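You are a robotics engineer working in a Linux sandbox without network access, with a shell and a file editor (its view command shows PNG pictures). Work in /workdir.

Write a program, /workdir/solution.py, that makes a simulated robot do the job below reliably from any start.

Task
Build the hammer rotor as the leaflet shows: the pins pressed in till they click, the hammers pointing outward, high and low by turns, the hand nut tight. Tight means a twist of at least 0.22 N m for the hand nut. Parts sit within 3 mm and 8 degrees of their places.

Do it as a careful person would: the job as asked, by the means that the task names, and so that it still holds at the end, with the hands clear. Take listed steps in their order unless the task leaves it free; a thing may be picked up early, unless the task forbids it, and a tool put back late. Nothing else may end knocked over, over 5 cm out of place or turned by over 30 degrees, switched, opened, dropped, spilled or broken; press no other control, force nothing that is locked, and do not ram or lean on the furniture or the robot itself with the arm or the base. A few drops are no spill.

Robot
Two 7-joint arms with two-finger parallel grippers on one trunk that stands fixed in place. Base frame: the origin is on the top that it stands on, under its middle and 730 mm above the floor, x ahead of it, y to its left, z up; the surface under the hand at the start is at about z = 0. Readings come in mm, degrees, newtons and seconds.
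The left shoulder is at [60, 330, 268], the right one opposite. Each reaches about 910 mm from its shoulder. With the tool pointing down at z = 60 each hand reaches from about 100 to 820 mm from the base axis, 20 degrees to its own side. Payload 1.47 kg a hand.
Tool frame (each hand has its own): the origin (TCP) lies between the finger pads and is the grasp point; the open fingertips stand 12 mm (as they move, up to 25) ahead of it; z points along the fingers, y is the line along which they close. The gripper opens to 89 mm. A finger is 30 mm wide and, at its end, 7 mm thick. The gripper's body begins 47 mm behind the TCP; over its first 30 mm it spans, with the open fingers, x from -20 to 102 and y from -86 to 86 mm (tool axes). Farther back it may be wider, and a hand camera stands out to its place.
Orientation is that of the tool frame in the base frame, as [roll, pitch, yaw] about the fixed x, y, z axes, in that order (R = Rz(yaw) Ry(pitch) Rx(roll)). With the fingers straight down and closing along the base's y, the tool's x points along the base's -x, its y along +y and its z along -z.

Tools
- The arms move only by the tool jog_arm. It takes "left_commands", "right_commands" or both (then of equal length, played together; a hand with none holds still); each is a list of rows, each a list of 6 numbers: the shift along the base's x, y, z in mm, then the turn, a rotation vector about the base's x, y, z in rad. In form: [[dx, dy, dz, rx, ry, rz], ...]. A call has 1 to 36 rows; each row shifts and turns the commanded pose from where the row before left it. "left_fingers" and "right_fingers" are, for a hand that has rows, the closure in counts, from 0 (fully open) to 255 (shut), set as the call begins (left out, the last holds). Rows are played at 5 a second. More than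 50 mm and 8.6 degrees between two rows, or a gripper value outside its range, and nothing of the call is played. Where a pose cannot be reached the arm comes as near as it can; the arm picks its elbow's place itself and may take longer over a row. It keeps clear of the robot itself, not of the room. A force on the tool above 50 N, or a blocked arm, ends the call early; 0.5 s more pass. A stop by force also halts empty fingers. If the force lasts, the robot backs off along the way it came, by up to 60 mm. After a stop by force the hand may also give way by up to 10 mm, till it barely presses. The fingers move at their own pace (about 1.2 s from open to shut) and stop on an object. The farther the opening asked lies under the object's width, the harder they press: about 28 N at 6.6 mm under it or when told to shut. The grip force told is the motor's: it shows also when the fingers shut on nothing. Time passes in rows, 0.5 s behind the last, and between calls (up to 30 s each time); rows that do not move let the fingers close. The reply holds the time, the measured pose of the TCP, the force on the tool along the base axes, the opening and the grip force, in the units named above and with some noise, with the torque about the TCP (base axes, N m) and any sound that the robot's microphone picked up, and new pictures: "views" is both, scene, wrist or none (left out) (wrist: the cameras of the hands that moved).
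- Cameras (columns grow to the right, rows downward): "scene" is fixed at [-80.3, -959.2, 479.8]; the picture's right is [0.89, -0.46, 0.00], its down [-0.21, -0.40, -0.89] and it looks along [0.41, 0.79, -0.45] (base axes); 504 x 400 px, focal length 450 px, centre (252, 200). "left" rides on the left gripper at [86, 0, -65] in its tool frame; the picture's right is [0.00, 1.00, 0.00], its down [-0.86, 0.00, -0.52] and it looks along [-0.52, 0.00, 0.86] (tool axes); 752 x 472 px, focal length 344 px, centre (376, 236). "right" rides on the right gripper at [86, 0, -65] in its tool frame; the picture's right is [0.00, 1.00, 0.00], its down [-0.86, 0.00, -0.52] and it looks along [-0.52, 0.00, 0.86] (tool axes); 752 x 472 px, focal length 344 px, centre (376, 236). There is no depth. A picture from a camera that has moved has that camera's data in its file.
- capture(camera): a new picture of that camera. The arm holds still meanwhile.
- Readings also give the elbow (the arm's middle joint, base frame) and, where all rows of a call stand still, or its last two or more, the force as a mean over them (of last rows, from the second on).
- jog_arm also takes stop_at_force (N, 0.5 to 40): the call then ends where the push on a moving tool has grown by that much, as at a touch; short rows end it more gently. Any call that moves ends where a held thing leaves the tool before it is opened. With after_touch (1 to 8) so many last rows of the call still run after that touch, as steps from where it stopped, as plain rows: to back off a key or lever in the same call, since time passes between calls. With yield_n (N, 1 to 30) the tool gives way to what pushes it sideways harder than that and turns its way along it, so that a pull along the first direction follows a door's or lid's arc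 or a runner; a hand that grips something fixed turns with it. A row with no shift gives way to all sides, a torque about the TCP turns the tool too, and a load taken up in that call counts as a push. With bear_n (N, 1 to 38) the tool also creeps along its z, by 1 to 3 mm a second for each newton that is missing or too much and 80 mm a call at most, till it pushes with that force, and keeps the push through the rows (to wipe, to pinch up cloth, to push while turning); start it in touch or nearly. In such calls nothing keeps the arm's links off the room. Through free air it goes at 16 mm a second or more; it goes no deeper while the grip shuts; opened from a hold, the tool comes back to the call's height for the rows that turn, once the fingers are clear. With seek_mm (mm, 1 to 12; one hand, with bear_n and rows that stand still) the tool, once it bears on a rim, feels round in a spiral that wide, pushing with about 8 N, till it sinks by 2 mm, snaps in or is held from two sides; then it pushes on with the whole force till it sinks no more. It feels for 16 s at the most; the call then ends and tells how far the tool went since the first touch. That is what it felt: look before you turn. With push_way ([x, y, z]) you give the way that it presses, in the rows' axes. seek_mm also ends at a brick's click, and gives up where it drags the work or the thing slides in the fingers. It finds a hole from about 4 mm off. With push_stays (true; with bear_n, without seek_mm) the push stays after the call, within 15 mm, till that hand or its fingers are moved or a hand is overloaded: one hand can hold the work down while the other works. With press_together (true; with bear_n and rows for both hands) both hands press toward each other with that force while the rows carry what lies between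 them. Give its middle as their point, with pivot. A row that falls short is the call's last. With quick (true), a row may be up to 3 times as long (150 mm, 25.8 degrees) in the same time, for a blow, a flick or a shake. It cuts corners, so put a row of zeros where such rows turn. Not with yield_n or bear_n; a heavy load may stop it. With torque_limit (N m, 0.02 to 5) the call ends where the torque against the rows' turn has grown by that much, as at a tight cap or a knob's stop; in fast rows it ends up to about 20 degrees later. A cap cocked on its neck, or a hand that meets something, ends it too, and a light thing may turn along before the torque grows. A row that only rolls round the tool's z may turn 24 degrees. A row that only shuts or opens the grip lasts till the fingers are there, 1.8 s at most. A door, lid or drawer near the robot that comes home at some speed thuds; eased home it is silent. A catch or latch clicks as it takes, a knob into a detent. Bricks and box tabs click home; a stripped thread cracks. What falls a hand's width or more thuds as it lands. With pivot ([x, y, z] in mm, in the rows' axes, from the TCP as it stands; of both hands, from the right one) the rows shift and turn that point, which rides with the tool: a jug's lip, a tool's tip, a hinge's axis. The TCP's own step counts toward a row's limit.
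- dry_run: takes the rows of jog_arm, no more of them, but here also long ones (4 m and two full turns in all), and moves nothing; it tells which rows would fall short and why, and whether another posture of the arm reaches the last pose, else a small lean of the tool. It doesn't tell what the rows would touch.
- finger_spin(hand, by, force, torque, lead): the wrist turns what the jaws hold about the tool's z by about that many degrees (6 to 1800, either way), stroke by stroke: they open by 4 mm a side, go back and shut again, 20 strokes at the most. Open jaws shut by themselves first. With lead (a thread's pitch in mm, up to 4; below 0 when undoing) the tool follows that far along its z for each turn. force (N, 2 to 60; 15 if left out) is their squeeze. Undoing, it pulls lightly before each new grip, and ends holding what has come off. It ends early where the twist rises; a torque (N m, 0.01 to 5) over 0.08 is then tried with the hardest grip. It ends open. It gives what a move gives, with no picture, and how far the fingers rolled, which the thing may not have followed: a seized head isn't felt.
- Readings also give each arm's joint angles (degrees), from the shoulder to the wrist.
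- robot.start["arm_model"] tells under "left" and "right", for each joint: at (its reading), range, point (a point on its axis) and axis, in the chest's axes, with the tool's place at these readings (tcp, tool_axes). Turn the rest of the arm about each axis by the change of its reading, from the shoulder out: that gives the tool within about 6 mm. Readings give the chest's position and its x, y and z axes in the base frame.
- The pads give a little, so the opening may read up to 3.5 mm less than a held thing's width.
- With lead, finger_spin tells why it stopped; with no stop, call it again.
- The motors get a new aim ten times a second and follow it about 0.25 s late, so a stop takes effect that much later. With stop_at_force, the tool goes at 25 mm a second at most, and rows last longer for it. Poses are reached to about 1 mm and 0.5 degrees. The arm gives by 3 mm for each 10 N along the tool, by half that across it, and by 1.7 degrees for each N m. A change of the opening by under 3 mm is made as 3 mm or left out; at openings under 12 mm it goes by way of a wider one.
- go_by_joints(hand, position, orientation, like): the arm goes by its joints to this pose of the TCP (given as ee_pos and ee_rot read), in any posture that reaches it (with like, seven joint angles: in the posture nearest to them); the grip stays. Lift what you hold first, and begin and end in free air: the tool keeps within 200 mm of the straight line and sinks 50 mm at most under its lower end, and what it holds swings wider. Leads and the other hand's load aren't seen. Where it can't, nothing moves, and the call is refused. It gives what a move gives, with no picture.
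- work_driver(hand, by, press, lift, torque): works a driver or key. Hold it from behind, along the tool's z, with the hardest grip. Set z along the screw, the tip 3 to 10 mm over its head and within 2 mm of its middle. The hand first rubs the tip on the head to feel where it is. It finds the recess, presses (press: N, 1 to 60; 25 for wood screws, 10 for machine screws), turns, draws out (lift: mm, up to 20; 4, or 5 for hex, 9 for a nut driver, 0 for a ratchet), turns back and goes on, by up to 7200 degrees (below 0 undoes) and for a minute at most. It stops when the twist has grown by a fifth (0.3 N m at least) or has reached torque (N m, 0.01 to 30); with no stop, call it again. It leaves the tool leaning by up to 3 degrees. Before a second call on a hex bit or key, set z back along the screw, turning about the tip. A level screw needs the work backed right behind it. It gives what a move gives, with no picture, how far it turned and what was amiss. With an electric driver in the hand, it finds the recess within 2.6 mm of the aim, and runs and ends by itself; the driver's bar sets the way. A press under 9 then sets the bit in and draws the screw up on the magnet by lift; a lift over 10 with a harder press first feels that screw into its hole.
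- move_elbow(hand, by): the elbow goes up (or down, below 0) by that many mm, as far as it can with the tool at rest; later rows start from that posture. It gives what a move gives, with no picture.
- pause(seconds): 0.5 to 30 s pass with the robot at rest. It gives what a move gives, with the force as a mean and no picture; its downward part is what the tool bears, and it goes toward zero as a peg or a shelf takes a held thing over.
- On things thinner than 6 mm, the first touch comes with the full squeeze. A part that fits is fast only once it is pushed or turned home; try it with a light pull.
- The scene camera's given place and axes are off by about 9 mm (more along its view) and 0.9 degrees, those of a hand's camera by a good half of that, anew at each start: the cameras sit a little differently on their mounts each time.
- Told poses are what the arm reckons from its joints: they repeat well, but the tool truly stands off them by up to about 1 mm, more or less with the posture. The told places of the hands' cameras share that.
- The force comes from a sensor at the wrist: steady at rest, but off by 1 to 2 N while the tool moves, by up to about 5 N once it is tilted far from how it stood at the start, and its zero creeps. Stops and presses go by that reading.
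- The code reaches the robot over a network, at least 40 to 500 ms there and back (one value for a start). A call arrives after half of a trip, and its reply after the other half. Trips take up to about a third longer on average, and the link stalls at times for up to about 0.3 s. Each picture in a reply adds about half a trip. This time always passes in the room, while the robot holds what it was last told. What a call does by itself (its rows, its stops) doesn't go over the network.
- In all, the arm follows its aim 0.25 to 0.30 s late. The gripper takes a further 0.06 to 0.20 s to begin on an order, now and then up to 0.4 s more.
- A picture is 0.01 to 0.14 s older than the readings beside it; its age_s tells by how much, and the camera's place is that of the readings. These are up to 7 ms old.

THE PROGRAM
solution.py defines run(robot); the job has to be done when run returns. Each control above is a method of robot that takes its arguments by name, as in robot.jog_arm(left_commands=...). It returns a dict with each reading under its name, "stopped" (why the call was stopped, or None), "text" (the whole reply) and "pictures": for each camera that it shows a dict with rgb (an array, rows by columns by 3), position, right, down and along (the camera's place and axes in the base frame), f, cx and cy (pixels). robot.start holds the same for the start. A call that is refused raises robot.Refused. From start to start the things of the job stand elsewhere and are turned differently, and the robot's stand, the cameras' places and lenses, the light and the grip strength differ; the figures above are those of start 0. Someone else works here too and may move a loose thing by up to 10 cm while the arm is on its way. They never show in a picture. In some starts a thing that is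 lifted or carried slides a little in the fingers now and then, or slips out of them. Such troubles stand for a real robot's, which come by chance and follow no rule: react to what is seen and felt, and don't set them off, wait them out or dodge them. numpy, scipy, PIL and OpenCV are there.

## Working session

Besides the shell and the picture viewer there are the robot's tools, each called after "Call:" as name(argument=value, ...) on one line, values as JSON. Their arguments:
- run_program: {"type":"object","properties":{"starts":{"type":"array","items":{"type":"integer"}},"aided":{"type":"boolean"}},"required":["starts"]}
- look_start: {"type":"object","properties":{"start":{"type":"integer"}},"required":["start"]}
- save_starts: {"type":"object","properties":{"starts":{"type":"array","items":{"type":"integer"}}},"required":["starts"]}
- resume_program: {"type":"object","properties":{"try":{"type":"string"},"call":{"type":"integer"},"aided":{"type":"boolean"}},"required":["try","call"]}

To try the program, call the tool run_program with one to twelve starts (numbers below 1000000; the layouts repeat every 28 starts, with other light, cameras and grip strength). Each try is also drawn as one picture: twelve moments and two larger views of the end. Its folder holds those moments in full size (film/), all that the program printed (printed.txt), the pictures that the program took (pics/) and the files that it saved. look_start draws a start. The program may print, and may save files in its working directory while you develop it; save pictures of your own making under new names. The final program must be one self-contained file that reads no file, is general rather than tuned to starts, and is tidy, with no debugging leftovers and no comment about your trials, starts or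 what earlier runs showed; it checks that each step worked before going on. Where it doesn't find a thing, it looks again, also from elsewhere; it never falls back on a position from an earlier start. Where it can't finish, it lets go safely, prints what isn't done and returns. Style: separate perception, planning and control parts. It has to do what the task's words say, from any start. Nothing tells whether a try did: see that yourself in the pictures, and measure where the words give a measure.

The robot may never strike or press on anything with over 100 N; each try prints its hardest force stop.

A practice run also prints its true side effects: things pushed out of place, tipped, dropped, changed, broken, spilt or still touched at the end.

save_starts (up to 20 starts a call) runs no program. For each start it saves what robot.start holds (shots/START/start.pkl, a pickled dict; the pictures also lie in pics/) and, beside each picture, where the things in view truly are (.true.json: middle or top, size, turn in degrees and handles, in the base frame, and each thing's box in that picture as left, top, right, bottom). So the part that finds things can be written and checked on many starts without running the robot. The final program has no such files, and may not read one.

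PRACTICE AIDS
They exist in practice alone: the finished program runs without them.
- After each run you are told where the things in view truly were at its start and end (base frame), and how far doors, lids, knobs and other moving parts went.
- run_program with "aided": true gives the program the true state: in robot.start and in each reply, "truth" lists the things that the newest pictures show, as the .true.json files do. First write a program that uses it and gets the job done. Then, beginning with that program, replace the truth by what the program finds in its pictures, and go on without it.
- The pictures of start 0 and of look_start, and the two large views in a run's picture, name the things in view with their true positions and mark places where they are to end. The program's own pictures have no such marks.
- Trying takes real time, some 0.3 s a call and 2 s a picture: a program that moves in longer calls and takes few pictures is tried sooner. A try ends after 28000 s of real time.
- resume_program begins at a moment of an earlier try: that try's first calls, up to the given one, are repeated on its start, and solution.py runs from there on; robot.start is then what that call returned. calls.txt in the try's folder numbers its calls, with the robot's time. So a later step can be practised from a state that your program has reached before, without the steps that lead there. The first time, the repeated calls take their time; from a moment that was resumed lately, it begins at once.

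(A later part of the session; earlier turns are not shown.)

```bash
cd /workdir && cat src/25_find*
```

```text
FLAT = freedom((4, 4, 0), (0, 0, 5))
FREE = freedom((4, 4, 4), (15, 15, 15))
SEEN = 0.35


def correlate(image, kernel):
    return cv2.filter2D(image.astype(np.float32), -1, kernel.astype(np.float32), borderType=cv2.BORDER_CONSTANT)


class Survey:
    """Several views, laid over each other on a rectangle of the table."""

    def __init__(self, views, low, high):
        self.views, self.low, self.high = views, np.array(low, float), np.array(high, float)
        self.free = [view.free_of_fingers().astype(np.float32) for view in views]
        self.edge_maps = {}

    def cells(self, step, z):
        x, y = np.meshgrid(*(np.arange(a, b, step) for a, b in zip(self.low, self.high)), indexing="ij")
        return np.stack([x, y, np.full_like(x, z)], -1)

    def layers(self, step, z, image_of):
        """Yields each view with its image as seen from above at height z, and where that is valid."""
        rows, columns = self.cells(step, z).shape[:2]
        for view, free in zip(self.views, self.free):
            camera = view.camera
            lens = np.array([[view.focal, 0, view.centre[0]], [0, view.focal, view.centre[1]], [0, 0, 1]])
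            warp = lens @ camera.R.T @ np.column_stack([(0, step, 0), (step, 0, 0), (*self.low, z) - camera.p])
            image, valid = (cv2.warpPerspective(source, warp, (columns, rows), flags=cv2.INTER_LINEAR | cv2.WARP_INVERSE_MAP)
                            for source in (image_of(view), free))
            ahead = np.add.outer(warp[2, 1] * np.arange(rows), warp[2, 0] * np.arange(columns)) + warp[2, 2] > 0
            yield view, image, cv2.erode(((valid > 0.99) & ahead).astype(np.uint8), np.ones((3, 3))) > 0

    @cached_property
    def colour_layers(self):
        return np.stack([np.where(valid[..., None], image, np.nan)
                         for _, image, valid in self.layers(2, BOARD_TOP, lambda view: view.colours)])

    @cached_property
    def colours(self):
        """The median colour of each 2 mm cell; NaN where no view shows it."""
        count = np.isfinite(self.colour_layers).sum(0, keepdims=True)
        ranked = np.sort(self.colour_layers, 0)
        return sum(np.take_along_axis(ranked, np.maximum(rank, 0), 0)[0] for rank in ((count - 1) // 2, count // 2)) / 2

    @staticmethod
    def is_table(colours):
        return (np.abs(colours[..., 1]) < 0.09) & (np.abs(colours[..., 2]) < 0.06) & (colours[..., 0] > -0.9)

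    def is_bare(self, point, radius):
        """Whether nothing but table top shows round that point."""
        near = np.linalg.norm(self.cells(2, 0)[..., :2] - point[:2], axis=-1) < radius
        return self.is_table(self.colours)[near].sum() > 0.97 * math.pi * radius ** 2 / 4

    @cached_property
    def table_outline(self):
        table = cv2.morphologyEx(self.is_table(self.colours).astype(np.uint8), cv2.MORPH_OPEN, np.ones((9, 9)))
        return cv2.convexHull((self.low + 2 * np.argwhere(table | (not table.any()))).astype(np.float32))

    def is_on_table(self, point):
        return cv2.pointPolygonTest(self.table_outline, (float(point[0]), float(point[1])), True) > -60

    def edge_map(self, z):
        """Mean edge direction of the views at height z, in 1.25 mm cells."""
        if z not in self.edge_maps:
            total = count = 0
            for view, image, valid in self.layers(1.25, z, lambda view: view.tones):
                total = total + edge_directions(image, view.grain)[0] * valid[..., None]
                count = count + valid
            self.edge_maps[z] = total / (count + 0.5)[..., None]
        return self.edge_maps[z]

    def peaks(self, scores, step, count, apart):
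        """Yields (score, layer, position) of the highest peaks in a stack of score maps."""
        best, layer = scores.max(0), scores.argmax(0)
        for _ in range(count):
            cell = np.unravel_index(best.argmax(), best.shape)
            yield best[cell], layer[cell], self.low + step * np.array(cell)
            cv2.circle(best, (int(cell[1]), int(cell[0])), int(apart / step), -1.0, -1)

    def outline_peaks(self, shape, rest, yaws, count):
        """Poses at which the edges that the shape shows from above are found best."""
        local, tangents = shape.edges(rest.into(rest.p + 1e5 * UP))
        heights = rest.out(local)[:, 2]
        z = round(float(np.sort(heights)[len(heights) // 2]))
        keep, half = np.abs(heights - z) < 2, int(shape.extent / 1.25) + 2
        scores = []
        for yaw in yaws:
            R = about_z(yaw) @ rest.R
            cells = tuple(((local[keep] @ R.T)[:, :2] / 1.25 + half).round().astype(int).T)
            tx, ty, _ = (tangents[keep] @ R.T).T
            kernels = np.zeros((2, 2 * half + 1, 2 * half + 1))
            np.add.at(kernels[0], cells, (tx * tx - ty * ty) / len(tx))
            np.add.at(kernels[1], cells, -2 * tx * ty / len(tx))
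            scores.append(sum(correlate(self.edge_map(z)[..., k], kernels[k]) for k in (0, 1)))
        return [Pose(np.array([*place, rest.p[2]]), about_z(yaws[layer]) @ rest.R)
                for score, layer, place in self.peaks(np.stack(scores), 1.25, count, 20) if score > 0.2]

    def colour_spots(self, shape):
        """Middles of the patches that have the colour of a brass or black spacer or of the red nut."""
        light, warm, green = cv2.split(np.nan_to_num(self.colours))
        if shape is LONG:
            around = cv2.medianBlur(np.clip(160 + 50 * light, 0, 255).astype(np.uint8), 31) / 50 - 3.2
            likeness = np.clip((around - light - 0.25) / 0.9, 0, 1) * (warm < 0.08)
        else:
            likeness = np.clip((warm - 0.1) / 0.3, 0, 1) * ((green < -0.2) if shape is NUT else (green > -0.15))
        likeness = cv2.GaussianBlur(likeness.astype(np.float32), (0, 0), shape.solids[0].radius / 3)
        likeness *= likeness >= cv2.dilate(likeness, np.ones((5, 5)))
        return [place for score, _, place in self.peaks(likeness[None], 2, 60, 14) if score > 0.15]

    def best_rectangle(self, regions, yaws, count, apart):
        """Poses at which each (mask, x0, x1, y0, y1) of the regions is filled best by its mask."""
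        half = int(max(math.hypot(max(map(abs, r[1:3])), max(map(abs, r[3:]))) for r in regions) / 4) + 1
        ticks = 4.0 * np.arange(-half, half + 1)
        cells = np.stack([*np.meshgrid(ticks, ticks, indexing="ij"), np.zeros((len(ticks),) * 2)], -1)
        scores = []
        for yaw in yaws:
            x, y, _ = np.moveaxis(cells @ about_z(yaw), -1, 0)
            score = 1
            for mask, x0, x1, y0, y1 in regions:
                kernel = (x >= x0) & (x <= x1) & (y >= y0) & (y <= y1)
                score = score * correlate(mask[::2, ::2], kernel / kernel.sum())
            scores.append(score)
        return [(score, upright(*place, 0, yaws[layer]))
                for score, layer, place in self.peaks(np.stack(scores), 4, count, apart)]

    def views_of(self, point, blockers=(), most=5):
        """The nearest views in which the point is in plain sight."""
        seeing = []
        for view, free in zip(self.views, self.free):
            pixel, eye = view.project(point), view.camera.p
            if (view.inside(pixel, 12) and free[int(pixel[1]), int(pixel[0])]
                    and not any(thing.hides([point], eye)[0] for thing in blockers if thing.shape is LEAFLET)):
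                seeing.append(view)
        return sorted(seeing, key=lambda view: length(view.camera.p - point))[:most]


def find_hub(views):
    """Rough pose of the bare hub from single views, so that the cameras need not be calibrated; or None."""
    sightings = []
    for view in views:
        middle = view.on_level(view.centre, 0)[:2]
        for spot in Survey([view], middle - 400, middle + 400).outline_peaks(FLANGE, upright(0, 0, 0), [0], 2):
            pose = best_slide([view], HUB, [spot @ upright(0, 0, 0, yaw) for yaw in range(0, 90, 3)], grid(3, 1))
            hub = hub_in_view(view, pose, 10)
            spindle = judge([view], SPINDLE, hub.pose)
            if hub.points > 200 and hub.quality > 0.45 and spindle.points > 50 and spindle.quality > 0.3:
                sightings.append((hub.quality * spindle.quality, hub.pose))
    if not sightings:
        return None
    _, best = max(sightings, key=lambda sighting: sighting[0])
    return upright(*best.p[:2], 0, best.yaw)


def find_boards(survey):
    """The two grey boards with their sockets, rails and pedestal."""
    unseen = 0.4 * np.isnan(survey.colours[..., 0])
    grey, table = (survey.colours[..., 1] < -0.18) + unseen, survey.is_table(survey.colours) + unseen
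    x, y = BOARD.solids[0].high[:2]
    regions = [(grey, -x, x, -y, y)] * 2 + [(table, x, x + 16, -y, y), (table, -x - 16, -x, -y, y),
                                            (table, -x, x, y, y + 16), (table, -x, x, -y - 16, -y)]
    things = []
    for score, pose in survey.best_rectangle(regions, range(0, 180, 3), 2, 200):
        if score < 0.08:
            continue
        views = survey.views_of(pose.p, most=6)
        pose = refine(views, BOARD, pose, FLAT, reaches=(7, 4, 2.5, 1.5)).pose
        shape, pose = max(itertools.product((SOCKETS, RAILS), (pose, pose @ upright(0, 0, 0, 180))),
                          key=lambda choice: judge(views, *choice).quality)
        things += [Thing(BOARD, pose), Thing(shape, pose)] + [Thing(PEDESTAL, pose)] * (shape is RAILS)
    return things


def find_leaflet(survey):
    """The leaflet's stand: a straight foot with table before it and at both its ends."""
    shows_table = survey.is_table(survey.colour_layers)
    table = shows_table.any(0)
    paper = (survey.colours[..., 1] < -0.08) & ~table
    w = LEAFLET_WIDTH / 2
    regions = [(paper, 4, 40, -w, -w / 3), (paper, 4, 40, -w / 3, w / 3), (paper, 4, 40, w / 3, w),
               (table, -20, 4, -w, w), (table, 4, 40, w, w + 28), (table, 4, 40, -w - 28, -w)]
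    (score, foot), = survey.best_rectangle(regions, range(0, 360, 3), 1, 1)
    if score < 0.15:
        return []
    face = Pose(foot.p, foot.R @ about_y(-LEAFLET_SLOPE))
    return [Thing(LEAFLET, refine(survey.views, SHEET, face, FLAT, reaches=(8, 4, 2)).pose)]


def support_height(point, fixtures):
    """Height of the table or board under a point."""
    on_board = any(thing.distance(np.array([point[0], point[1], 4.0])) < 0 for thing in fixtures if thing.shape is BOARD)
    return BOARD_TOP * on_board


def resting_poses(shape, place, fixtures):
    """The ways in which a round part may rest about there: on end, on its side, leaning on a board's edge."""
    ring = np.array([*place, 0]) + 20 * circle(1, 24)[0]
    heights = np.array([support_height(point, fixtures) for point in ring])
    for z in set(heights):
        yield upright(*place, z - shape.bottom)
        for yaw in range(0, 360 if shape is NUT else 180, 15):
            yield Pose(np.array([*place, z + shape.solids[0].radius]), about_z(yaw) @ about_y(90))
    if len(set(heights)) > 1:
        downhill = heading((heights.mean() - heights) @ ring)
        for tilt, z in {SHORT: ((26, 9.3), (38, 10)), LONG: ((-72, 15),), NUT: ((18, 13),)}[shape]:
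            yield Pose(np.array([*place, z]), about_z(downhill) @ about_y(tilt))


def settle(views, shape, pose, blockers):
    """Fits a part freely, and sets it level on its support if it stands so."""
    fit = refine(views, shape, pose, FREE, blockers, (3, 2, 1.5))
    foot = fit.pose.p[2] + shape.bottom
    support = min((0.0, BOARD_TOP, RAIL_TOP), key=lambda z: abs(z - foot))
    if fit.pose.tilt < 14 and abs(support - foot) < 3:
        flat = refine(views, shape, upright(*fit.pose.p[:2], support - shape.bottom, fit.pose.yaw),
                      FLAT, blockers, (2, 1.5))
        if flat.quality > fit.quality - 0.05:
            return flat
    return fit


def first_guesses(survey, shape, fixtures, thorough):
    """Yields groups of poses; each group holds the ways in which one part may lie at one place."""
    if shape in (SHORT, LONG, NUT):
        for place in survey.colour_spots(shape):
            yield list(resting_poses(shape, place, fixtures))
        return
    if shape is PIN:
        for rack in (thing for thing in fixtures if thing.shape is SOCKETS):
            yield from ([rack.pose @ upright(x, y, BOARD_TOP - PIN.bottom)] for x, y in SOCKET_PLACES)
    usual = {DISC: [BOARD_TOP], HAMMER: [RAIL_TOP], WASHER: [RAIL_TOP], PIN: []}[shape]
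    yaws = {DISC: range(0, 90, 5), HAMMER: range(0, 180, 5), WASHER: [0], PIN: range(0, 180, 4)}[shape]
    for z in {0.0, BOARD_TOP, *usual} if thorough else usual:
        rest = Pose((z + 5) * UP, about_y(90)) if shape is PIN else upright(0, 0, z - shape.bottom)
        yield from ([pose] for pose in survey.outline_peaks(shape, rest, yaws, PART_COUNTS[shape] + 3))


def overlaps(thing, others):
    """Whether the thing would stick deep in one of the others."""
    points = np.vstack([thing.surface(), thing.pose.p])
    return any(other.distance(points).min() < -3.0 or thing.distance(other.pose.p) < -1.0
               for other in others if not (thing.shape is PIN and other.shape is SOCKETS))


def find_parts(survey, shape, fixtures, others, wanted, thorough=False):
    """Up to so many parts of one shape that the survey shows, apart from the things already known."""
    blockers, fits = fixtures + others, []
    for poses in first_guesses(survey, shape, fixtures, thorough):
        views = survey.views_of(poses[0].p, fixtures)
        if len(views) < 2 or not survey.is_on_table(poses[0].p) or any(
                other.distance(poses[0].p + 5 * UP) < 0 for other in blockers if other.shape is not SOCKETS):
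            continue
        shifts = grid(10 if len(poses) > 1 else 3, 1.25)
        tried = sorted((slide(views, shape, pose, shifts) for pose in poses), key=lambda result: -result[0])
        fits += [settle(views, shape, pose, blockers) for score, pose in tried[:3] if score > 0.2]
    found = []
    for fit in sorted(fits, key=lambda fit: -fit.quality * fit.points / (fit.points + 20)):
        part = Thing(shape, fit.pose)
        if len(found) < wanted and fit.quality > SEEN and fit.points > 50 and not overlaps(part, blockers + found):
            found.append(part)
    return found



def track(views, thing, blockers=(), radius=12):
    """Fit of a thing that is looked for on its support, within radius of where it was."""
    shifted = best_slide(views, thing.shape, [thing.pose], grid(radius, 1), blockers)
    stayed, moved = (refine(views, thing.shape, pose, FLAT, blockers, (5, 3, 1.5)) for pose in (thing.pose, shifted))
    return moved if moved.quality > stayed.quality + 0.06 else stayed


def find_rotor(survey, rotor):
    """Fit of the partly built rotor, wherever the survey shows it."""
    plate = next((member for member in rotor.shape.members if member.shape is DISC), Thing(FLANGE, upright(0, 0, 0)))
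    fits = [track(survey.views_of(rotor.pose.p + 40 * UP, most=3), rotor)]
    for spot in survey.outline_peaks(plate.shape, plate.pose, [0], 3):
        views = survey.views_of(spot.p, most=3)
        pose = best_slide(views, rotor.shape, [upright(*spot.p[:2], 0, yaw) for yaw in range(0, 180, 3)], grid(3, 1))
        fits += [refine(views, rotor.shape, pose @ upright(0, 0, 0, quarter), FLAT) for quarter in (0, 90, 180, 270)]
    return max(fits, key=lambda fit: fit.quality * (fit.points > 200) - abs(wrap(fit.pose.yaw - rotor.pose.yaw)) / 9000)


def find_load(view, load, blockers):
    """Fit, in the tool frame, of the held part; its pose stays as it was unless it is seen to have slid."""
    start, (x, y, z) = view.tool @ load.pose, view.tool.R.T
    tipped = [Pose(start.p, turn(math.radians(angle) * y) @ start.R) for angle in range(-36, 37, 6)]
    shifted = best_slide([view], load.shape, tipped, grid(14, 0.7, x, z), blockers)
    basis = freedom((2, 0.5, 2), (1, 5, 1), view.tool.R)
    stayed, moved = (refine([view], load.shape, pose, basis, blockers) for pose in (start, shifted))
    fit = moved if moved.quality > stayed.quality + 0.08 else stayed
    across = (fit.pose.p - start.p) @ np.cross(y, unit(start.p - view.camera.p))
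    slid = abs(across) > 1.3 or length(swing(fit.pose.R[:, 2], start.R[:, 2])) > math.radians(3.5)
    return replace(fit, pose=view.tool.inverse() @ fit.pose if slid else load.pose)


def find_seated(views, world, seat):
    """Fit, in the hub's frame, of the part on a seat; a hammer may have swung and sagged on its pin."""
    hub, others = world.rotor.pose, [Thing(world.rotor_shape(but=seat), world.rotor.pose)]
    pose = hub @ seat.pose
    if seat.shape is HAMMER:
        poses = [hub @ swung(seat, angle, sag) for angle in range(-90, 91, 2) for sag in (0, 4, 8)]
        pose = best_slide(views, HAMMER, poses, grid(1, 1), others)
    elif seat.shape is NUT:
        pose = best_slide(views, NUT, [pose.raised(dz) for dz in np.arange(0, 12, 0.5)], grid(1, 1), others)
    fit = refine(views, seat.shape, pose, freedom((1, 1, 2), (3, 3, 4), pose.R), others, (5, 3, 1.5))
    return replace(fit, pose=hub.inverse() @ fit.pose)
```

```bash
cd /workdir && cat src/30_planning*
```

```text
# ======================================================================================
# Planning: what stands where, the order of work, reach, grasps and routes
# ======================================================================================

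PIN_FOOT = 6.0
NUT_TRAVEL = 9.0
NUT_PITCH = 1.5


@dataclass(eq=False)
class Seat:
    """A place on the rotor for one part, in the hub's frame."""
    shape: Shape
    pose: Pose
    label: str


def leaflet_steps():
    """The seats of each step of the leaflet; hammers lie high and low by turns."""
    def on_pin(k, shape, foot, label, outward=0.0):
        x, y, _ = (PIN_CIRCLE + outward) * level(90 * k)
        return Seat(shape, upright(x, y, foot - shape.bottom, 90 * k), f"{label} {k + 1}")

    steps = [[], [], [], []]
    for k in range(4):
        lower, upper = (SHORT, LONG) if k % 2 else (LONG, SHORT)
        shelf = FLANGE_TOP + 2 * lower.top
        steps[0].append(on_pin(k, PIN, PIN_FOOT, "pin"))
        steps[1].append(on_pin(k, lower, FLANGE_TOP, "lower spacer"))
        steps[2].append(on_pin(k, HAMMER, shelf, "hammer", HAMMER_HOLE))
        steps[3].append(on_pin(k, upper, shelf + 2 * HAMMER.top, "upper spacer"))
    foot = BOSS_TOP
    for shape in (DISC, WASHER, NUT):
        steps.append([Seat(shape, upright(0, 0, foot - shape.bottom), shape.name)])
        foot += 2 * shape.top
    return [sorted(step, key=lambda seat: seat.pose.p[2]) for step in steps]


def swung(seat, angle, sag=0.0):
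    """Pose of a hammer that has swung about its pin, and sagged over the rim of its spacer."""
    return (seat.pose @ upright(-HAMMER_HOLE, 0, 0, angle) @ Pose(np.array([8.0, 0, -4]), about_y(sag))
            @ upright(HAMMER_HOLE - 8, 0, 4))


class World:
    """What is known to stand on the table."""

    def __init__(self, shoulders):
        self.body = [Thing(TRUNK, upright(0, 0, 0))] + [Thing(ARM_FOOT, upright(x, y, 0)) for x, y, _ in shoulders]
        self.fixtures = list(self.body)
        self.parts = []
        self.mounted = {}
        self.rotor = None
        self.survey = None

    def things(self, but=()):
        return [thing for thing in (*self.fixtures, *self.parts, self.rotor) if thing and thing not in but]

    def floors(self):
        return [thing for thing in self.fixtures if thing.shape in (BOARD, RAILS, PEDESTAL)]

    def obstacles(self, but=()):
        return self.things([*but, *self.floors()])

    def loose(self, shape):
        return [part for part in self.parts if part.shape is shape]

    def floor_gap(self, thing):
        return min(thing.surface()[:, 2].min(), gap(thing, self.floors()))

    def missing(self, shape):
        return PART_COUNTS[shape] - len(self.loose(shape)) - sum(seat.shape is shape for seat in self.mounted)

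    def rotor_shape(self, but=None):
        return Group("rotor", [Thing(HUB, upright(0, 0, 0))]
                     + [Thing(seat.shape, pose) for seat, pose in self.mounted.items() if seat is not but])

    def mount(self, seat, pose):
        self.mounted[seat] = pose
        self.rotor.shape = self.rotor_shape()


class Kinematics:
    """Model of one arm, for postures with the elbow up."""

    def __init__(self, model, chest):
        self.zero, self.limits = np.radians(model["at"]), np.array(model["range"], float)
        self.points, self.axes = chest.out(model["point"]), np.array([unit(chest.R @ axis) for axis in model["axis"]])
        self.tool = chest @ Pose(np.array(model["tcp"]), np.array(model["tool_axes"]).T)
        self.shoulder = self.points[0]

    def chain(self, angles):
        """The tool's pose and each joint's place and axis at joint angles in rad."""
        link, points, axes = upright(0, 0, 0), [], []
        for point, axis, angle in zip(self.points, self.axes, angles - self.zero):
            points.append(link.out(point))
            axes.append(link.R @ axis)
            R = turn(axis * angle)
            link = link @ Pose(point - R @ point, R)
        return link @ self.tool, np.array(points), np.array(axes)

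    def bearing(self, point):
        return heading(point - self.shoulder)

    def radius(self, point):
        return length((point - self.shoulder)[:2])

    def solve(self, tool):
        """Joint angles for a tool pose, and whether they reach it."""
        side, bearing = np.sign(self.axes[0, 2]), self.bearing(tool.out([0, 0, -240]))
        angles = np.radians([side * bearing, -5, 0, 120, 0, 65, side * wrap(bearing - tool.yaw)])
        for _ in range(25):
            pose, points, axes = self.chain(angles)
            miss = np.concatenate([(tool.p - pose.p) / 300, cv2.Rodrigues(tool.R @ pose.R.T)[0].ravel()])
            if np.abs(miss).max() < 2e-3:
                break
            slopes = np.vstack([np.cross(axes, pose.p - points).T / 300, axes.T]) * [1, 1, 0, 1, 1, 1, 1]
            step = slopes.T @ np.linalg.solve(slopes @ slopes.T + 1e-3 * np.eye(6), miss)
            angles += step * min(1.0, 0.5 / np.abs(step).max())
        angles = np.degrees(angles)
        angles[6] = wrap(angles[6])
        return angles, np.abs(miss).max() < 2e-3

    def posture(self, tool, fixtures=()):
        """Joint angles for a tool pose, or None if they come near a limit or the forearm near a fixture."""
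        angles, reached = self.solve(tool)
        margins = np.array([10, 5, 0, 2, 10, 10, 14])
        if (not reached or angles[3] < 33 or abs(angles[4]) > 100 or angles[5] < 12
                or np.any(angles < self.limits[:, 0] + margins) or np.any(angles > self.limits[:, 1] - margins)):
            return None
        points = self.chain(np.radians(angles))[1]
        links = np.vstack([np.linspace(points[3], points[4], 8), tool.out([[0, 0, -250], [0, 0, -200]])])
        clear = [links[:, 2].min()] + [thing.distance(links).min() for thing in fixtures if thing.shape is LEAFLET]
        return angles if min(clear) > 85 else None

    def roll_between(self, start, goal):
        """Swing of the tool's axis, and the roll about it that keeps the last joint off its ends."""
        lean = swing(start.R[:, 2], goal.R[:, 2])
        roll = heading(((turn(lean) @ start.R).T @ goal.R)[:, 0])
        change = self.solve(goal)[0] - self.solve(start)[0]
        wanted = np.sign(self.axes[6] @ self.tool.R[:, 2]) * (change[6] - change[0])
        return lean, wanted + wrap(roll - wanted)


def line(start, goal, step=40.0):
    """Poses on the straight way from start to goal, one for each row."""
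    twist = np.concatenate([goal.p - start.p, rotvec_of(goal.R @ start.R.T)])
    count = max(1, math.ceil(length(twist[:3]) / step), math.ceil(length(twist[3:]) / 0.1))
    return [start.twisted(twist * k / count) for k in range(1, count + 1)]


def sweep(kinematics, start, goal, round_shoulder):
    """Poses from start to goal, straight or on an arc round the shoulder, rolling the way the wrist allows."""
    lean, roll = kinematics.roll_between(start, goal)
    ends = np.array([[kinematics.radius(pose.p), kinematics.bearing(pose.p), pose.p[2]] for pose in (start, goal)])
    way = length(goal.p - start.p) + round_shoulder * 0.3 * ends[:, 0].max() * math.radians(np.ptp(ends[:, 1]))
    count = max(1, math.ceil(way / 42), math.ceil(math.hypot(roll, math.degrees(length(lean))) / 8.2))
    poses = []
    for share in np.arange(1, count + 1) / count:
        radius, bearing, z = ends[0] + share * (ends[1] - ends[0])
        place = (np.append((kinematics.shoulder + radius * level(bearing))[:2], z) if round_shoulder
                 else start.p + share * (goal.p - start.p))
        poses.append(Pose(place, turn(lean * share) @ start.R @ about_z(roll * share)))
    return poses


def hand_shape(opening, load=None):
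    gripper = gripper_shape(round(opening))
    return Group("hand", [Thing(gripper, upright(0, 0, 0)), load]) if load else gripper


def overhead(hand, tool):
    """The height of the TCP at which the hand and its load pass over every loose thing, wherever it stands."""
    return SHAFT_TOP + 14 - (hand.surface @ tool.R[2]).min()


def route(world, kinematics, start, goal, hand):
    """A free way for a hand shape: up as far as needed, across, and down. None if there is none."""
    things = world.things()
    room = min(12.0, *(gap(Thing(hand, pose), things) - 1 for pose in (start, goal)))
    low = max(overhead(hand, pose) for pose in (start, goal))
    for height, round_shoulder in itertools.product([low] + [z for z in (210, 270, 330, 380) if z > low], (False, True)):
        first, last = (pose.at_height(max(pose.p[2], height)) for pose in (start, goal))
        across = sweep(kinematics, first, last, round_shoulder)
        poses = (line(start, first) if height > start.p[2] + 1 else []) + across
        poses += line(last, goal, 25)
        fine = (pose for a, b in zip([start] + poses, poses) for pose in line(a, b, 22))
        if (all(gap(Thing(hand, pose), things, 15) >= room for pose in fine)
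                and all(kinematics.posture(pose, world.fixtures) is not None for pose in across[::-2])):
            return poses
    return None


def side_up(shape, pose):
    """The same resting pose with the part's z upward, where both its faces are alike."""
    flip = pose.R[2, 2] < 0 and shape not in (DISC, NUT)
    return Pose(pose.p, pose.R @ about_x(180)) if flip else pose


# Width of each part between the pads, and how far below its top the fingertips reach.
GRIPS = {PIN: (10, 28), LONG: (19.5, 17), SHORT: (19.5, 8), HAMMER: (22, 6.5),
         DISC: (35.5, 12), WASHER: (34, 4), NUT: (40, 11)}
FLOOR_ROOM = 1.2
HOVER = 70.0


@dataclass(eq=False)
class Grasp:
    """A tool pose on a part; inhand is the part's pose in the tool frame."""
    tool: Pose
    inhand: Pose
    width: float
    cost: float = 0.0
    opening: float = 0.0

    @property
    def hover(self):
        return self.tool @ upright(0, 0, -HOVER)


def straight_grasps(part):
    """Grasps from the part's upper face, from which it can go straight onto the rotor."""
    shape, pose = part.shape, side_up(part.shape, part.pose)
    if pose.R[2, 2] < math.cos(math.radians(50)):
        return
    width, depth = GRIPS[shape]
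    if shape is HAMMER:
        choices = [(pose @ upright(0, 0, 0, end), -9, lean, yaw)
                   for end in (0, 180) for lean in (0, 13, 24) for yaw in (0, 180)]
    elif pose.tilt > 12:
        uphill = pose @ upright(0, 0, 0, heading(pose.R[2]))
        choices = [(uphill, shift, 0, yaw) for shift in (0, 4, 7) for yaw in (0, 180)]
    else:
        choices = [(pose, 0, 0, yaw) for yaw in range(0, 360, 15)]
    for (frame, shift, lean, yaw), lift in itertools.product(choices, (0, 1.3)):
        tips = Pose(np.array([shift, 0, shape.top - depth + lift]), about_y(lean) @ about_z(yaw) @ FINGERS_DOWN)
        tool = frame @ tips @ upright(0, 0, -fingertip(width))
        yield Grasp(tool, tool.inverse() @ frame, width, 3 * lift + lean / 3)


def closing_lines(shape, pose):
    """Yields the level lines along which a part can be pinched: direction, width and points of contact."""
    axis, solid = pose.R[:, 2], shape.solids[0]
    if shape is HAMMER:
        for k in range(3):
            if abs(pose.R[2, k]) < 0.3:
                spans = [[0] if j == k else np.linspace(-1, 1, 7) * min(solid.high[j], 8) for j in range(3)]
                yield from ((side * pose.R[:, k], 2 * solid.high[k], list(itertools.product(*spans))) for side in (1, -1))
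        return
    spine = np.linspace(solid.z0, solid.z1, 15)[:, None] * UP
    if pose.tilt < 5:
        yield from ((level(yaw), GRIPS[shape][0], spine) for yaw in range(0, 360, 15))
        return
    yield from ((side * unit(np.cross(axis, UP)), GRIPS[shape][0], spine) for side in (1, -1))
    if pose.tilt > 80:
        yield from ((side * level(heading(axis)), 2 * shape.top, circle(0.7 * solid.radius, 16)[0]) for side in (1, -1))


def leaning_grasps(world, part):
    """Grasps with the tool leaning about the line of closing, as deep as the floor allows."""
    shape, pose = part.shape, side_up(part.shape, part.pose)
    floors = [thing for thing in world.floors() if thing.distance(pose.p) < 70]
    for closing, width, contacts in closing_lines(shape, pose):
        contacts, tip = pose.out(contacts), fingertip(width)
        sideways = unit(np.cross(closing, UP))
        plumb = np.column_stack([-sideways, closing, np.cross(closing, sideways)])
        tips = np.array(list(itertools.product(np.linspace(-PAD_HALF_WIDTH, PAD_HALF_WIDTH, 13),
                                               np.array([-1, 1]) * (width / 2 + 5), [tip, tip - 6])))
        for lean, shift in itertools.product(range(-50, 51, 5), (-22, 0, 22) if shape is PIN else range(-12, 13, 3)):
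            R = plumb @ about_y(lean)
            tool = Pose(contacts.mean(0) + shift * sideways - tip * R[:, 2], R)
            sinks = np.arange(8, -12, -0.5) if shape is not DISC else np.array([5.5 - 15.5 * abs(R[2, 0])])
            trials = tool.out(tips) - sinks[:, None, None] * UP
            room = np.min([trials[..., 2]] + [floor.distance(trials) for floor in floors], axis=(0, 2))
            tool = tool.raised(-sinks[np.argmax(room > FLOOR_ROOM)])
            x, _, z = tool.into(contacts).T
            held = np.clip(np.minimum(PAD_HALF_WIDTH - np.abs(x), tip - z) / 3, 0, 1).mean() * (2.5 if shape is PIN else 1)
            if held > 0.3 and room.max() > FLOOR_ROOM:
                yield Grasp(tool, tool.inverse() @ pose, width, 25 * (1 - min(held, 0.8)) + (lean / 20) ** 2)


def fit_fingers(world, part, grasp):
    """The grasp with the opening that leaves most room, and dearer if that is little; None if too little."""
    if world.floor_gap(Thing(hand_shape(grasp.width), grasp.tool)) < FLOOR_ROOM - 0.5:
        return None
    obstacles, options = world.obstacles([part]), []
    for play in (8.0, 4.0):
        hand = hand_shape(min(grasp.width + 2 * play, WIDEST))
        room = min(gap(Thing(hand, grasp.tool @ upright(0, 0, -back)), obstacles, 12) for back in (0, 25, HOVER))
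        options.append((min(room, 1.5 * play), play))
        if room > 6:
            break
    room, play = max(options)
    return replace(grasp, cost=grasp.cost + 12 - room, opening=min(grasp.width + 2 * play, WIDEST)) if room > 2 else None


def with_room(world, part, options):
    """Yields the (cost, hand, grasp, ...) options that the fingers fit, cheapest first, without their cost."""
    fitted = []
    for cost, hand, grasp, *rest in sorted(options, key=lambda option: option[0]) + [(math.inf, None, None)]:
        fitted.sort(key=lambda option: option[0])
        while fitted and fitted[0][0] <= cost:
            yield fitted.pop(0)[1:]
        if grasp and (roomy := fit_fingers(world, part, grasp)):
            fitted.append((cost + roomy.cost - grasp.cost, hand, roomy, *rest))


def entry_height(seat):
    """How far above its seat a part first meets the rotor."""
    tip = {PIN: FLANGE_TOP, DISC: SHAFT_TOP, WASHER: SHAFT_TOP, NUT: SHAFT_TOP}.get(seat.shape, PIN_FOOT + 2 * PIN.top)
    return tip - (seat.pose.p[2] + seat.shape.bottom)


def tool_at_seat(world, seat, spin, inhand):
    return world.rotor.pose @ seat.pose @ upright(0, 0, 0, spin) @ inhand.inverse()


def over_seat(tool, seat):
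    """The tool pose from which the seat is looked at, with the part above the top of the rotor."""
    return tool.raised(SHAFT_TOP + 16 - (seat.pose.p[2] + seat.shape.bottom))


def choose_spin(world, kinematics, seat, inhand, wrist):
    """The turn of a held part about its axis that suits the hand best at the seat; None if none does."""
    hand, options = hand_shape(GRIPS[seat.shape][0] + 10), []
    for spin in range(0, 360, {HAMMER: 360, DISC: 90}.get(seat.shape, 10)):
        tool = tool_at_seat(world, seat, spin, inhand)
        if (angles := kinematics.posture(tool, world.fixtures)) is not None:
            outward = world.rotor.pose.R @ (seat.pose.p * [1, 1, 0]) / PIN_CIRCLE
            cost = abs(angles[6] - wrist) / 100 + max(abs(angles[6]) - 125, 0) / 8 - 2 * outward @ tool.R[:, 0]
            options.append((cost, spin, tool))
    best = (math.inf, None)
    for cost, spin, tool in sorted(options, key=lambda option: option[0]):
        if cost >= best[0]:
            break
        room = gap(Thing(hand, tool.raised(3)), world.obstacles(), 4)
        cost += 4 - room
        if room > 2 and cost < best[0] and kinematics.posture(over_seat(tool, seat), world.fixtures) is not None:
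            best = (cost, spin)
    return best[1]


def reachable(world, kinematics, grasp):
    """Joint angles at the grasp if the arm can also come in and lift off; else None."""
    angles = kinematics.posture(grasp.tool, world.fixtures)
    ways = (grasp.hover, grasp.tool.raised(40))
    if angles is None or any(kinematics.posture(pose, world.fixtures) is None for pose in ways):
        return None
    return angles


def plan_fetch(world, hands, part, seat):
    """Yields (hand, grasp), best first, with which the part can be taken straight to its seat."""
    options = []
    for hand, grasp in itertools.product(hands, straight_grasps(part)):
        if (angles := hand.kinematics.posture(grasp.tool, world.fixtures)) is not None:
            reach = max(hand.kinematics.radius(thing.pose.p) for thing in (part, world.rotor))
            strain = abs(angles[6]) / 90 + max(abs(angles[6]) - 110, 0) / 5 + max(reach - 500, 0) / 15 + 3 * hand.parked
            options.append((grasp.cost + strain, hand, grasp, angles[6]))
    refused = dict.fromkeys(hands, 0)
    for hand, grasp, wrist in with_room(world, part, options):
        if refused[hand] < 6 and reachable(world, hand.kinematics, grasp) is not None:
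            if choose_spin(world, hand.kinematics, seat, grasp.inhand, wrist) is not None:
                yield hand, grasp
            else:
                refused[hand] += 1


# How far from upright a part may be let go and still come to rest on its face.
TIPPING = {SHORT: 40, HAMMER: 25, WASHER: 40, NUT: 30, DISC: 5, LONG: 0, PIN: 0}


def best_release(shape, inhand, width):
    """How to set a held part down: cost, the tool's lean, the part's height, and whether it ends upright."""
    fingers, options = finger_shape(width).surface, []
    exact = math.degrees(math.atan2(inhand.R[0, 2], -inhand.R[2, 2]))
    for lean in (*range(-55, 56, 5), wrap(exact, 180)):
        R = FINGERS_DOWN @ about_y(lean)
        pose = side_up(shape, Pose(np.zeros(3), R @ inhand.R))
        stands = pose.R[2, 2] > 0 and pose.tilt < TIPPING[shape] + 1.5
        if abs(lean) <= 56 and (stands or pose.tilt > 86):
            foot = -pose.out(shape.surface)[:, 2].min()
            fall = max(0.0, 0.8 - ((fingers - inhand.p) @ R[2]).min() - foot)
            if fall < (3.0 if TIPPING[shape] or not stands else 0.8):
                options.append((2 * fall + pose.tilt / 10 * stands + (lean / 25) ** 2, lean, foot + fall, stands))
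    return min(options, key=lambda option: option[0] + 100 * (not option[3]), default=None)


def free_spots(world, kinematics, shape, near, but=()):
    """Places with room to set a part down and to take it up again, the handiest first."""
    if shape is PIN:
        for rack in (thing for thing in world.fixtures if thing.shape is SOCKETS):
            for point in rack.pose.out([(x, y, BOARD_TOP) for x, y in SOCKET_PLACES]):
                if all(part.distance(point + 20 * UP) > 8 for part in world.parts if part not in but):
                    yield point
        return
    points = np.append(kinematics.shoulder[:2], 0) + grid(560, 20)
    points = points[(points[:, 0] > 190) & (np.linalg.norm(points[:, :2] - kinematics.shoulder[:2], axis=1) > 270)]
    room = np.full(len(points), 90.0)
    for thing in world.things(but):
        if thing.shape is BOARD:
            beyond = (np.abs(thing.pose.into(points)[:, :2]) - BOARD.solids[0].high[:2]).max(1)
            points[beyond < 0, 2] = BOARD_TOP
            room = np.minimum(room, np.abs(beyond) + 15)
        else:
            room = np.minimum(room, thing.distance(points * [1, 1, 0] + 14 * UP) - 40 * (thing is world.rotor))
    cost = np.linalg.norm(points - near, axis=1) + 0.5 * np.linalg.norm(points - world.rotor.pose.p, axis=1) - 6 * room
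    taken = []
    for k in np.argsort(cost):
        point = points[k]
        if (room[k] > shape.extent + 28 and all(length(point - other) > 45 for other in taken)
                and (point[2] > 0 or world.survey.is_bare(point, shape.extent + 15))):
            taken.append(point)
            yield point


def plan_set_down(world, kinematics, load, width, start, but=()):
    """Yields tool poses at which a held part rests on a free spot."""
    if not (release := best_release(load.shape, load.pose, width)):
        return
    _, lean, height, stands = release
    hand, wrist = hand_shape(width + 16), kinematics.solve(start)[0][6]
    spots = free_spots(world, kinematics, load.shape if stands or load.shape is not PIN else HAMMER, start.p, but)
    for spot in itertools.islice(spots, 8):
        options = []
        for yaw in range(0, 360, 15):
            R = about_z(yaw) @ FINGERS_DOWN @ about_y(lean)
            tool = Pose(spot + height * UP - R @ load.pose.p, R)
            if (angles := kinematics.posture(tool, world.fixtures)) is not None:
                options.append((abs(angles[4]) / 20 + abs(angles[5] - 80) / 25 + abs(angles[6] - wrist) / 90
                                + max(abs(angles[6]) - 120, 0) / 10, tool))
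        for _, tool in sorted(options, key=lambda option: option[0]):
            ways = (tool, tool.raised(40), tool @ upright(0, 0, -40))
            if (all(gap(Thing(hand, pose), world.obstacles(but), 10) > 6 for pose in ways)
                    and reachable(world, kinematics, Grasp(tool, load.pose, width)) is not None):
                yield tool


def plan_restage(world, hands, part):
    """Yields (hand, grasp), best first, with which the part can be set down better than it lies."""
    options = []
    for grasp in leaning_grasps(world, part):
        if release := best_release(part.shape, grasp.inhand, grasp.width):
            for hand in hands:
                outward = level(hand.kinematics.bearing(part.pose.p))
                wrist = hand.kinematics.radius(grasp.tool.out([0, 0, -247]))
                strain = 6 * abs(np.cross(outward, grasp.tool.R[:, 2])[2]) + ((wrist - 450) / 150) ** 2
                if 170 < wrist < 725:
                    options.append((grasp.cost + release[0] + 100 * (not release[3]) + strain, hand, grasp))
    for _, hand, grasp in sorted(options, key=lambda option: option[0]):
        if reachable(world, hand.kinematics, grasp) is not None and (grasp := fit_fingers(world, part, grasp)):
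            load = Thing(part.shape, grasp.inhand)
            if next(plan_set_down(world, hand.kinematics, load, grasp.width, grasp.tool, [part]), None):
                yield hand, grasp


def plan_swing(world, kinematics, seat):
    """Tool poses that take a hammer by its outer end and swing it outward; None if the arm cannot."""
    error = wrap(world.mounted[seat].yaw - seat.pose.yaw)
    for yaw in (180, 0):
        hold = Pose(np.array([20, 0, fingertip(GRIPS[HAMMER][0]) - 6]), about_z(yaw) @ FINGERS_DOWN)
        arc = [world.rotor.pose @ swung(seat, angle) @ hold for angle in np.linspace(error, 0, int(abs(error) / 3) + 2)]
        others = world.things([world.rotor]) + [Thing(world.rotor_shape(but=seat), world.rotor.pose)]
        if all(kinematics.posture(tool, world.fixtures) is not None and gap(Thing(hand_shape(38), tool), others, 4) > 2
               for tool in arc):
            return arc
    return None


def plan_stroke(world, kinematics, nut):
    """The tool pose on the nut at which the longest free clockwise stroke begins, and that stroke's angle."""
    width, depth = GRIPS[NUT]
    place, middle = nut.p + (NUT.top - depth + fingertip(width)) * UP, kinematics.bearing(nut.p)
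    tools = [Pose(place, about_z(middle - angle) @ FINGERS_DOWN) for angle in range(-160, 161, 10)]

    def is_free(tool):
        return (kinematics.posture(tool, world.fixtures) is not None
                and gap(Thing(hand_shape(width + 10), tool), world.things([world.rotor])) > 15)

    run = max((list(run) for free, run in itertools.groupby(tools, is_free) if free), key=len, default=tools[:1])
    return run[0], 10 * (len(run) - 1)


def plan_views(world, kinematics, point, distance, count, slant=30, skew=0):
    """Up to count tool poses from which the hand camera sees a point, from sides as different as can be."""
    options, hand = [], hand_shape(WIDEST)
    for bearing in range(0, 360, 20):
        for extra, lean in ((0, 0), (0, 20), (15, 0), (20, -25)):
            camera = point + distance * about_z(bearing) @ about_y(slant + extra) @ UP
            R = about_z(bearing + 180 + skew) @ about_y(lean) @ FINGERS_DOWN
            tool = Pose(camera - R @ HAND_CAMERA, R)
            angles = kinematics.posture(tool, world.fixtures)
            if (angles is not None and abs(angles[6]) < 150 and gap(Thing(hand, tool), world.things(), 25) > 22
                    and not any(thing.hides([point + 10 * UP], camera)[0] for thing in world.fixtures)):
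                options.append((bearing, angles[6], extra + abs(lean), tool))
                break
    chosen = []
    while options and len(chosen) < count:
        best = max(options, key=lambda option: min([abs(wrap(option[0] - other[0])) for other in chosen] + [110])
                   - option[2] - abs(option[1]) / 10)
        chosen.append(best)
        options.remove(best)
    return [option[3] for option in sorted(chosen, key=lambda option: option[1])]


def survey_poses(kinematics, second_look):
    """Tool poses, high above everything, from which one hand sees its half of the table."""
    first = ((330, 590, 0, 22), (500, 520, 0, 22), (330, 330, 0, 22), (500, 260, 0, 22),
             (640, 190, 60, 0), (575, 135, 90, 22), (490, 60, 0, 22), (290, 90, 0, 22))
    second = ((280, 680, -20, 5), (440, 620, -40, 10), (580, 400, -70, 10), (390, 400, 0, 5),
              (430, 160, 80, 10), (540, 10, 130, 5), (330, 170, 10, 5), (270, 0, 30, 5))
    side = np.sign(kinematics.shoulder[1])
    for x, y, yaw, lean in second if second_look else first:
        R = about_z(180 + side * yaw) @ about_y(lean) @ FINGERS_DOWN
        yield Pose(np.array([x, side * y, 440.0]) - R @ HAND_CAMERA, R)


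def rest_pose(kinematics):
    bearing = 55 * np.sign(kinematics.shoulder[1])
    return Pose(kinematics.shoulder + 330 * level(bearing), about_z(bearing + 180) @ FINGERS_DOWN).at_height(370)
```

```bash
cd /workdir && cat src/40_control*
```

```text
# ======================================================================================
# Control: moving the hands, and the skills that work by touch
# ======================================================================================

TIGHT = 0.22


class Mishap(Exception):
    """A step did not go as meant; it may be tried again."""


class Hand:
    """One arm with its gripper and camera. aim is the commanded pose, pose the measured one."""

    def __init__(self, robot, side):
        self.robot, self.side = robot, side
        chest = Pose(np.array(robot.start["chest position"]), np.array(robot.start["chest axes"]).T)
        self.kinematics = Kinematics(robot.start["arm_model"][side], chest)
        self.mount = Mount()
        self.load, self.load_width = None, 0.0
        self.parked = self.heard_click = False
        self.read(robot.start)
        self.aim = self.pose

    def read(self, reply):
        self.pose = Pose(np.array(reply[f"{self.side}_ee_pos"], float),
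                         Rotation.from_euler("xyz", reply[f"{self.side}_ee_rot"], degrees=True).as_matrix())
        self.angles = np.array(reply[f"{self.side}_joint angles"])
        self.elbow = np.array(reply[f"{self.side}_elbow"])
        self.torque = np.array(reply[f"{self.side}_torque"])
        self.opening = reply[f"{self.side}_grip_width"]
        self.stopped = reply["stopped"]
        self.heard_click |= any(sound in reply["text"].partition("heard:")[2] for sound in ("snap", "click"))
        if self.opening < 2:
            self.load = None

    def ask(self, control, **arguments):
        try:
            return getattr(self.robot, control)(**arguments)
        except self.robot.Refused as refusal:
            raise Mishap(f"the robot refused a move: {refusal}") from refusal

    def jog(self, rows, opening=None, **options):
        if opening is not None:
            options[f"{self.side}_fingers"] = round(255 * (1 - min(max(opening / WIDEST, 0), 1)))
        reply = self.ask("jog_arm", **{f"{self.side}_commands": rows}, **options)
        self.read(reply)
        return reply

    def rows(self, poses):
        return [[*map(float, b.p - a.p), *map(float, rotvec_of(b.R @ a.R.T))] for a, b in zip([self.aim] + poses, poses)]

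    def play(self, poses, opening=None, **options):
        """Moves through the poses, one a row; returns whether it got to their end without a stop."""
        self.parked = False
        for first in range(0, len(poses), 36):
            batch = poses[first:first + 36]
            way = unit(batch[-1].p - self.aim.p)
            self.jog(self.rows(batch), opening, **options)
            self.aim = batch[-1]
            if self.stopped:
                self.aim = self.aim.shifted(way * (way @ (self.pose.p - self.aim.p)))
            self.follow_reading(trust=1.0 if "bear_n" in options else 0.0 if self.stopped else 0.4)
            if self.stopped:
                return False
        return True

    def follow_reading(self, trust):
        """Draws the reckoned aim toward the measured pose, wholly where the arm fell short of it."""
        miss = np.concatenate([self.pose.p - self.aim.p, rotvec_of(self.pose.R @ self.aim.R.T)])
        short = length(miss[:3]) > (1.8 if trust else 3) or length(miss[3:]) > 0.03
        self.aim = self.aim.twisted(miss * (1.0 if short else trust))

    def can_play(self, poses, onward=()):
        """Asks the robot whether the arm can follow the poses, and go on to the onward ones."""
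        sparse = poses[::-max(3, len(poses) // 30 + 1)][::-1] + list(onward)
        return "fall short" not in self.ask("dry_run", **{f"{self.side}_commands": self.rows(sparse)})["text"]

    def move(self, goal, step=25.0, **options):
        return self.play(line(self.aim, goal, step), **options)

    def feel_to(self, goal, force, speed=20.0):
        """Moves until the push has grown by that force; returns whether it touched something."""
        return not self.move(goal, max(speed / 5, length(goal.p - self.aim.p) / 35), stop_at_force=force)

    def above(self, tool):
        return self.pose.p[2] - tool.p[2]

    def set_opening(self, opening):
        self.jog([[0.0] * 6], opening)

    def look(self):
        reply = self.jog([[0.0] * 6], views="wrist")
        return View(reply["pictures"][self.side], self.mount, self.pose, self.opening)

    def held(self):
        """The load in the base frame, as a list of one thing or none."""
        return [Thing(self.load.shape, self.pose @ self.load.pose)] if self.load else []

    def go_by_joints(self, goal):
        """Goes to a pose in free air, and into the posture that the plans assume."""
        self.read(self.ask("go_by_joints", hand=self.side, position=goal.p.tolist(),
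                           orientation=Rotation.from_matrix(goal.R).as_euler("xyz", degrees=True).tolist(),
                           like=self.kinematics.solve(goal)[0].tolist()))
        self.aim = goal
        self.follow_reading(0.3)


class Crew:
    """Both hands. One works at a time, on planned routes, while the other rests out of its way."""

    def __init__(self, robot):
        self.hands = [Hand(robot, side) for side in ("right", "left")]
        self.world = World([hand.kinematics.shoulder for hand in self.hands])

    def nearest_first(self, point):
        return sorted(self.hands, key=lambda hand: hand.kinematics.radius(point) + 80 * hand.parked)

    def unwind(self, hand):
        """Lifts the hand over everything and brings its arm into the resting posture."""
        rest = rest_pose(hand.kinematics)
        hand.move(hand.aim.at_height(rest.p[2]))
        hand.go_by_joints(rest)
        hand.parked = True

    def playable_route(self, hand, goal, opening, onward):
        shape = hand_shape(hand.opening if opening is None else opening, hand.load)
        poses = route(self.world, hand.kinematics, hand.aim, goal, shape)
        return poses if poses and hand.can_play(poses, onward) else None

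    def travel(self, hand, goal, opening=None, onward=()):
        """Takes the hand to the goal; False if there is no way there, or on to the onward poses."""
        poses = self.playable_route(hand, goal, opening, onward)
        if not hand.parked and not hand.load and (poses is None or hand.elbow[2] < 300):
            self.unwind(hand)
            poses = self.playable_route(hand, goal, opening, onward)
        if poses and (not hand.play(poses, opening) or length(hand.pose.p - goal.p) > 5):
            raise Mishap(f"the {hand.side} arm did not arrive: {hand.stopped or 'it fell short'}")
        return bool(poses)

    def park(self, hand):
        if not hand.parked and not self.travel(hand, rest_pose(hand.kinematics)):
            raise Mishap(f"the {hand.side} arm has no way to its resting place")
        hand.parked = True

    def go(self, hand, goal, opening=None, onward=()):
        """Like travel, once the other arm is out of the way."""
        for other in self.hands:
            if other is not hand:
                self.park(other)
        return self.travel(hand, goal, opening, onward)

    def look_from(self, hand, poses):
        """A view from each of the poses that the arm can get to."""
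        return [hand.look() for pose in poses if self.go(hand, pose, None if hand.load else 0)]


def grip(hand, tool, width):
    """Feels its way to a tool pose and closes on a thing of that width."""
    opening = hand.opening
    if hand.feel_to(tool, 6):
        if length(hand.pose.p - tool.p) > 2.5:
            raise Mishap("the fingers met something on their way in")
        hand.move(hand.aim.raised(FLOOR_ROOM))
    hand.set_opening(0)
    if not width - 3.5 < (found := hand.opening) < width + 2:
        hand.set_opening(opening)
        raise Mishap(f"the fingers closed to {found:.0f} mm instead of {width:.0f} mm")


def release(hand, back):
    """Opens the fingers a little and draws them back along the tool by so far."""
    hand.load = None
    hand.set_opening(max(hand.opening, hand.load_width) + 10)
    hand.move(hand.aim @ upright(0, 0, -back), 15)


def lower_onto(hand, tool, entry, enough):
    """Lowers the load past an entry so far above the tool pose; returns whether it came near enough."""
    if hand.feel_to(tool.raised(entry + 5), 6, 25) and hand.above(tool) > entry + 8:
        return False
    for force in (7, 11):
        if hand.load and hand.above(tool) > min(enough, 2.5):
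            hand.feel_to(tool.raised(-6), force, 12)
    if hand.load and hand.above(tool) > max(enough, entry - 4):
        hand.play([hand.aim] * 2, bear_n=8, seek_mm=4, push_way=[0, 0, -1])
        if hand.load and enough < hand.above(tool) < entry:
            hand.feel_to(hand.aim.at_height(tool.p[2] - 6), 9, 12)
    return hand.above(tool) < enough


def press_pin(hand, top):
    """Presses on a pin with the shut fingertips until it clicks; top is where its upper end belongs."""
    tool = Pose(top + fingertip(0) * UP, about_z(hand.aim.yaw + 180) @ FINGERS_DOWN)
    hand.move(tool.raised(14))
    hand.set_opening(0)
    for force in (22, 32, 39):
        hand.feel_to(tool.raised(-22), force, 6)
        if hand.heard_click:
            break
    home = hand.heard_click or abs(hand.above(tool)) < 0.8
    hand.move(tool.raised(40))
    return home


def screwed(tool, angle):
    """The tool pose after a clockwise turn that follows the nut's thread."""
    return tool @ upright(0, 0, NUT_PITCH * angle / 360, angle)


def turn_tight(hand, tool):
    """Turns a nut that has begun to resist on in small steps; returns the twist that it withstood."""
    twists, held = [], 0.0
    for angle in range(3, 31, 3):
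        poses = [screwed(tool, step).at_height(hand.aim.p[2]) for step in (angle - 1.5, angle, angle, angle)]
        hand.play(poses, bear_n=4)
        twists.append(hand.torque[2])
        if len(twists) >= 3 and (held := max(held, np.median(twists[-3:]))) > 1.4 * TIGHT:
            break
    return held


def screw_down(hand, tool, stroke, travel):
    """Runs the gripped nut down by up to so far, stroke by stroke; returns the twist that it withstood."""
    width, turned, twist = GRIPS[NUT][0], 0.0, 0.0
    angles = np.linspace(0, stroke - 30, math.ceil((stroke - 30) / 22) + 1)
    while True:
        wrist = hand.angles[6]
        ran_free = hand.play([hand.aim] + [screwed(tool, angle) for angle in angles], 0, torque_limit=0.09)
        angle = angles[-1]
        if not ran_free:
            rolled = abs(hand.angles[6] - wrist)
            angle = rolled + wrap(tool.yaw - hand.pose.yaw - rolled)
            twist = turn_tight(hand, screwed(tool, angle))
        hand.set_opening(width + 9)
        twist -= hand.torque[2] * (not ran_free)
        turned += angle + 30 * (not ran_free)
        if twist > 1.1 * TIGHT or turned > 360 * travel / NUT_PITCH:
            return twist
        angle += wrap(tool.yaw - hand.aim.yaw - angle)
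        tool = tool.raised(-NUT_PITCH * angle / 360)
        if not hand.play([tool @ upright(0, 0, 0, back) for back in np.linspace(angle, 0, math.ceil(abs(angle) / 22) + 1)]):
            raise Mishap(f"the hand was stopped at the nut: {hand.stopped}")
```

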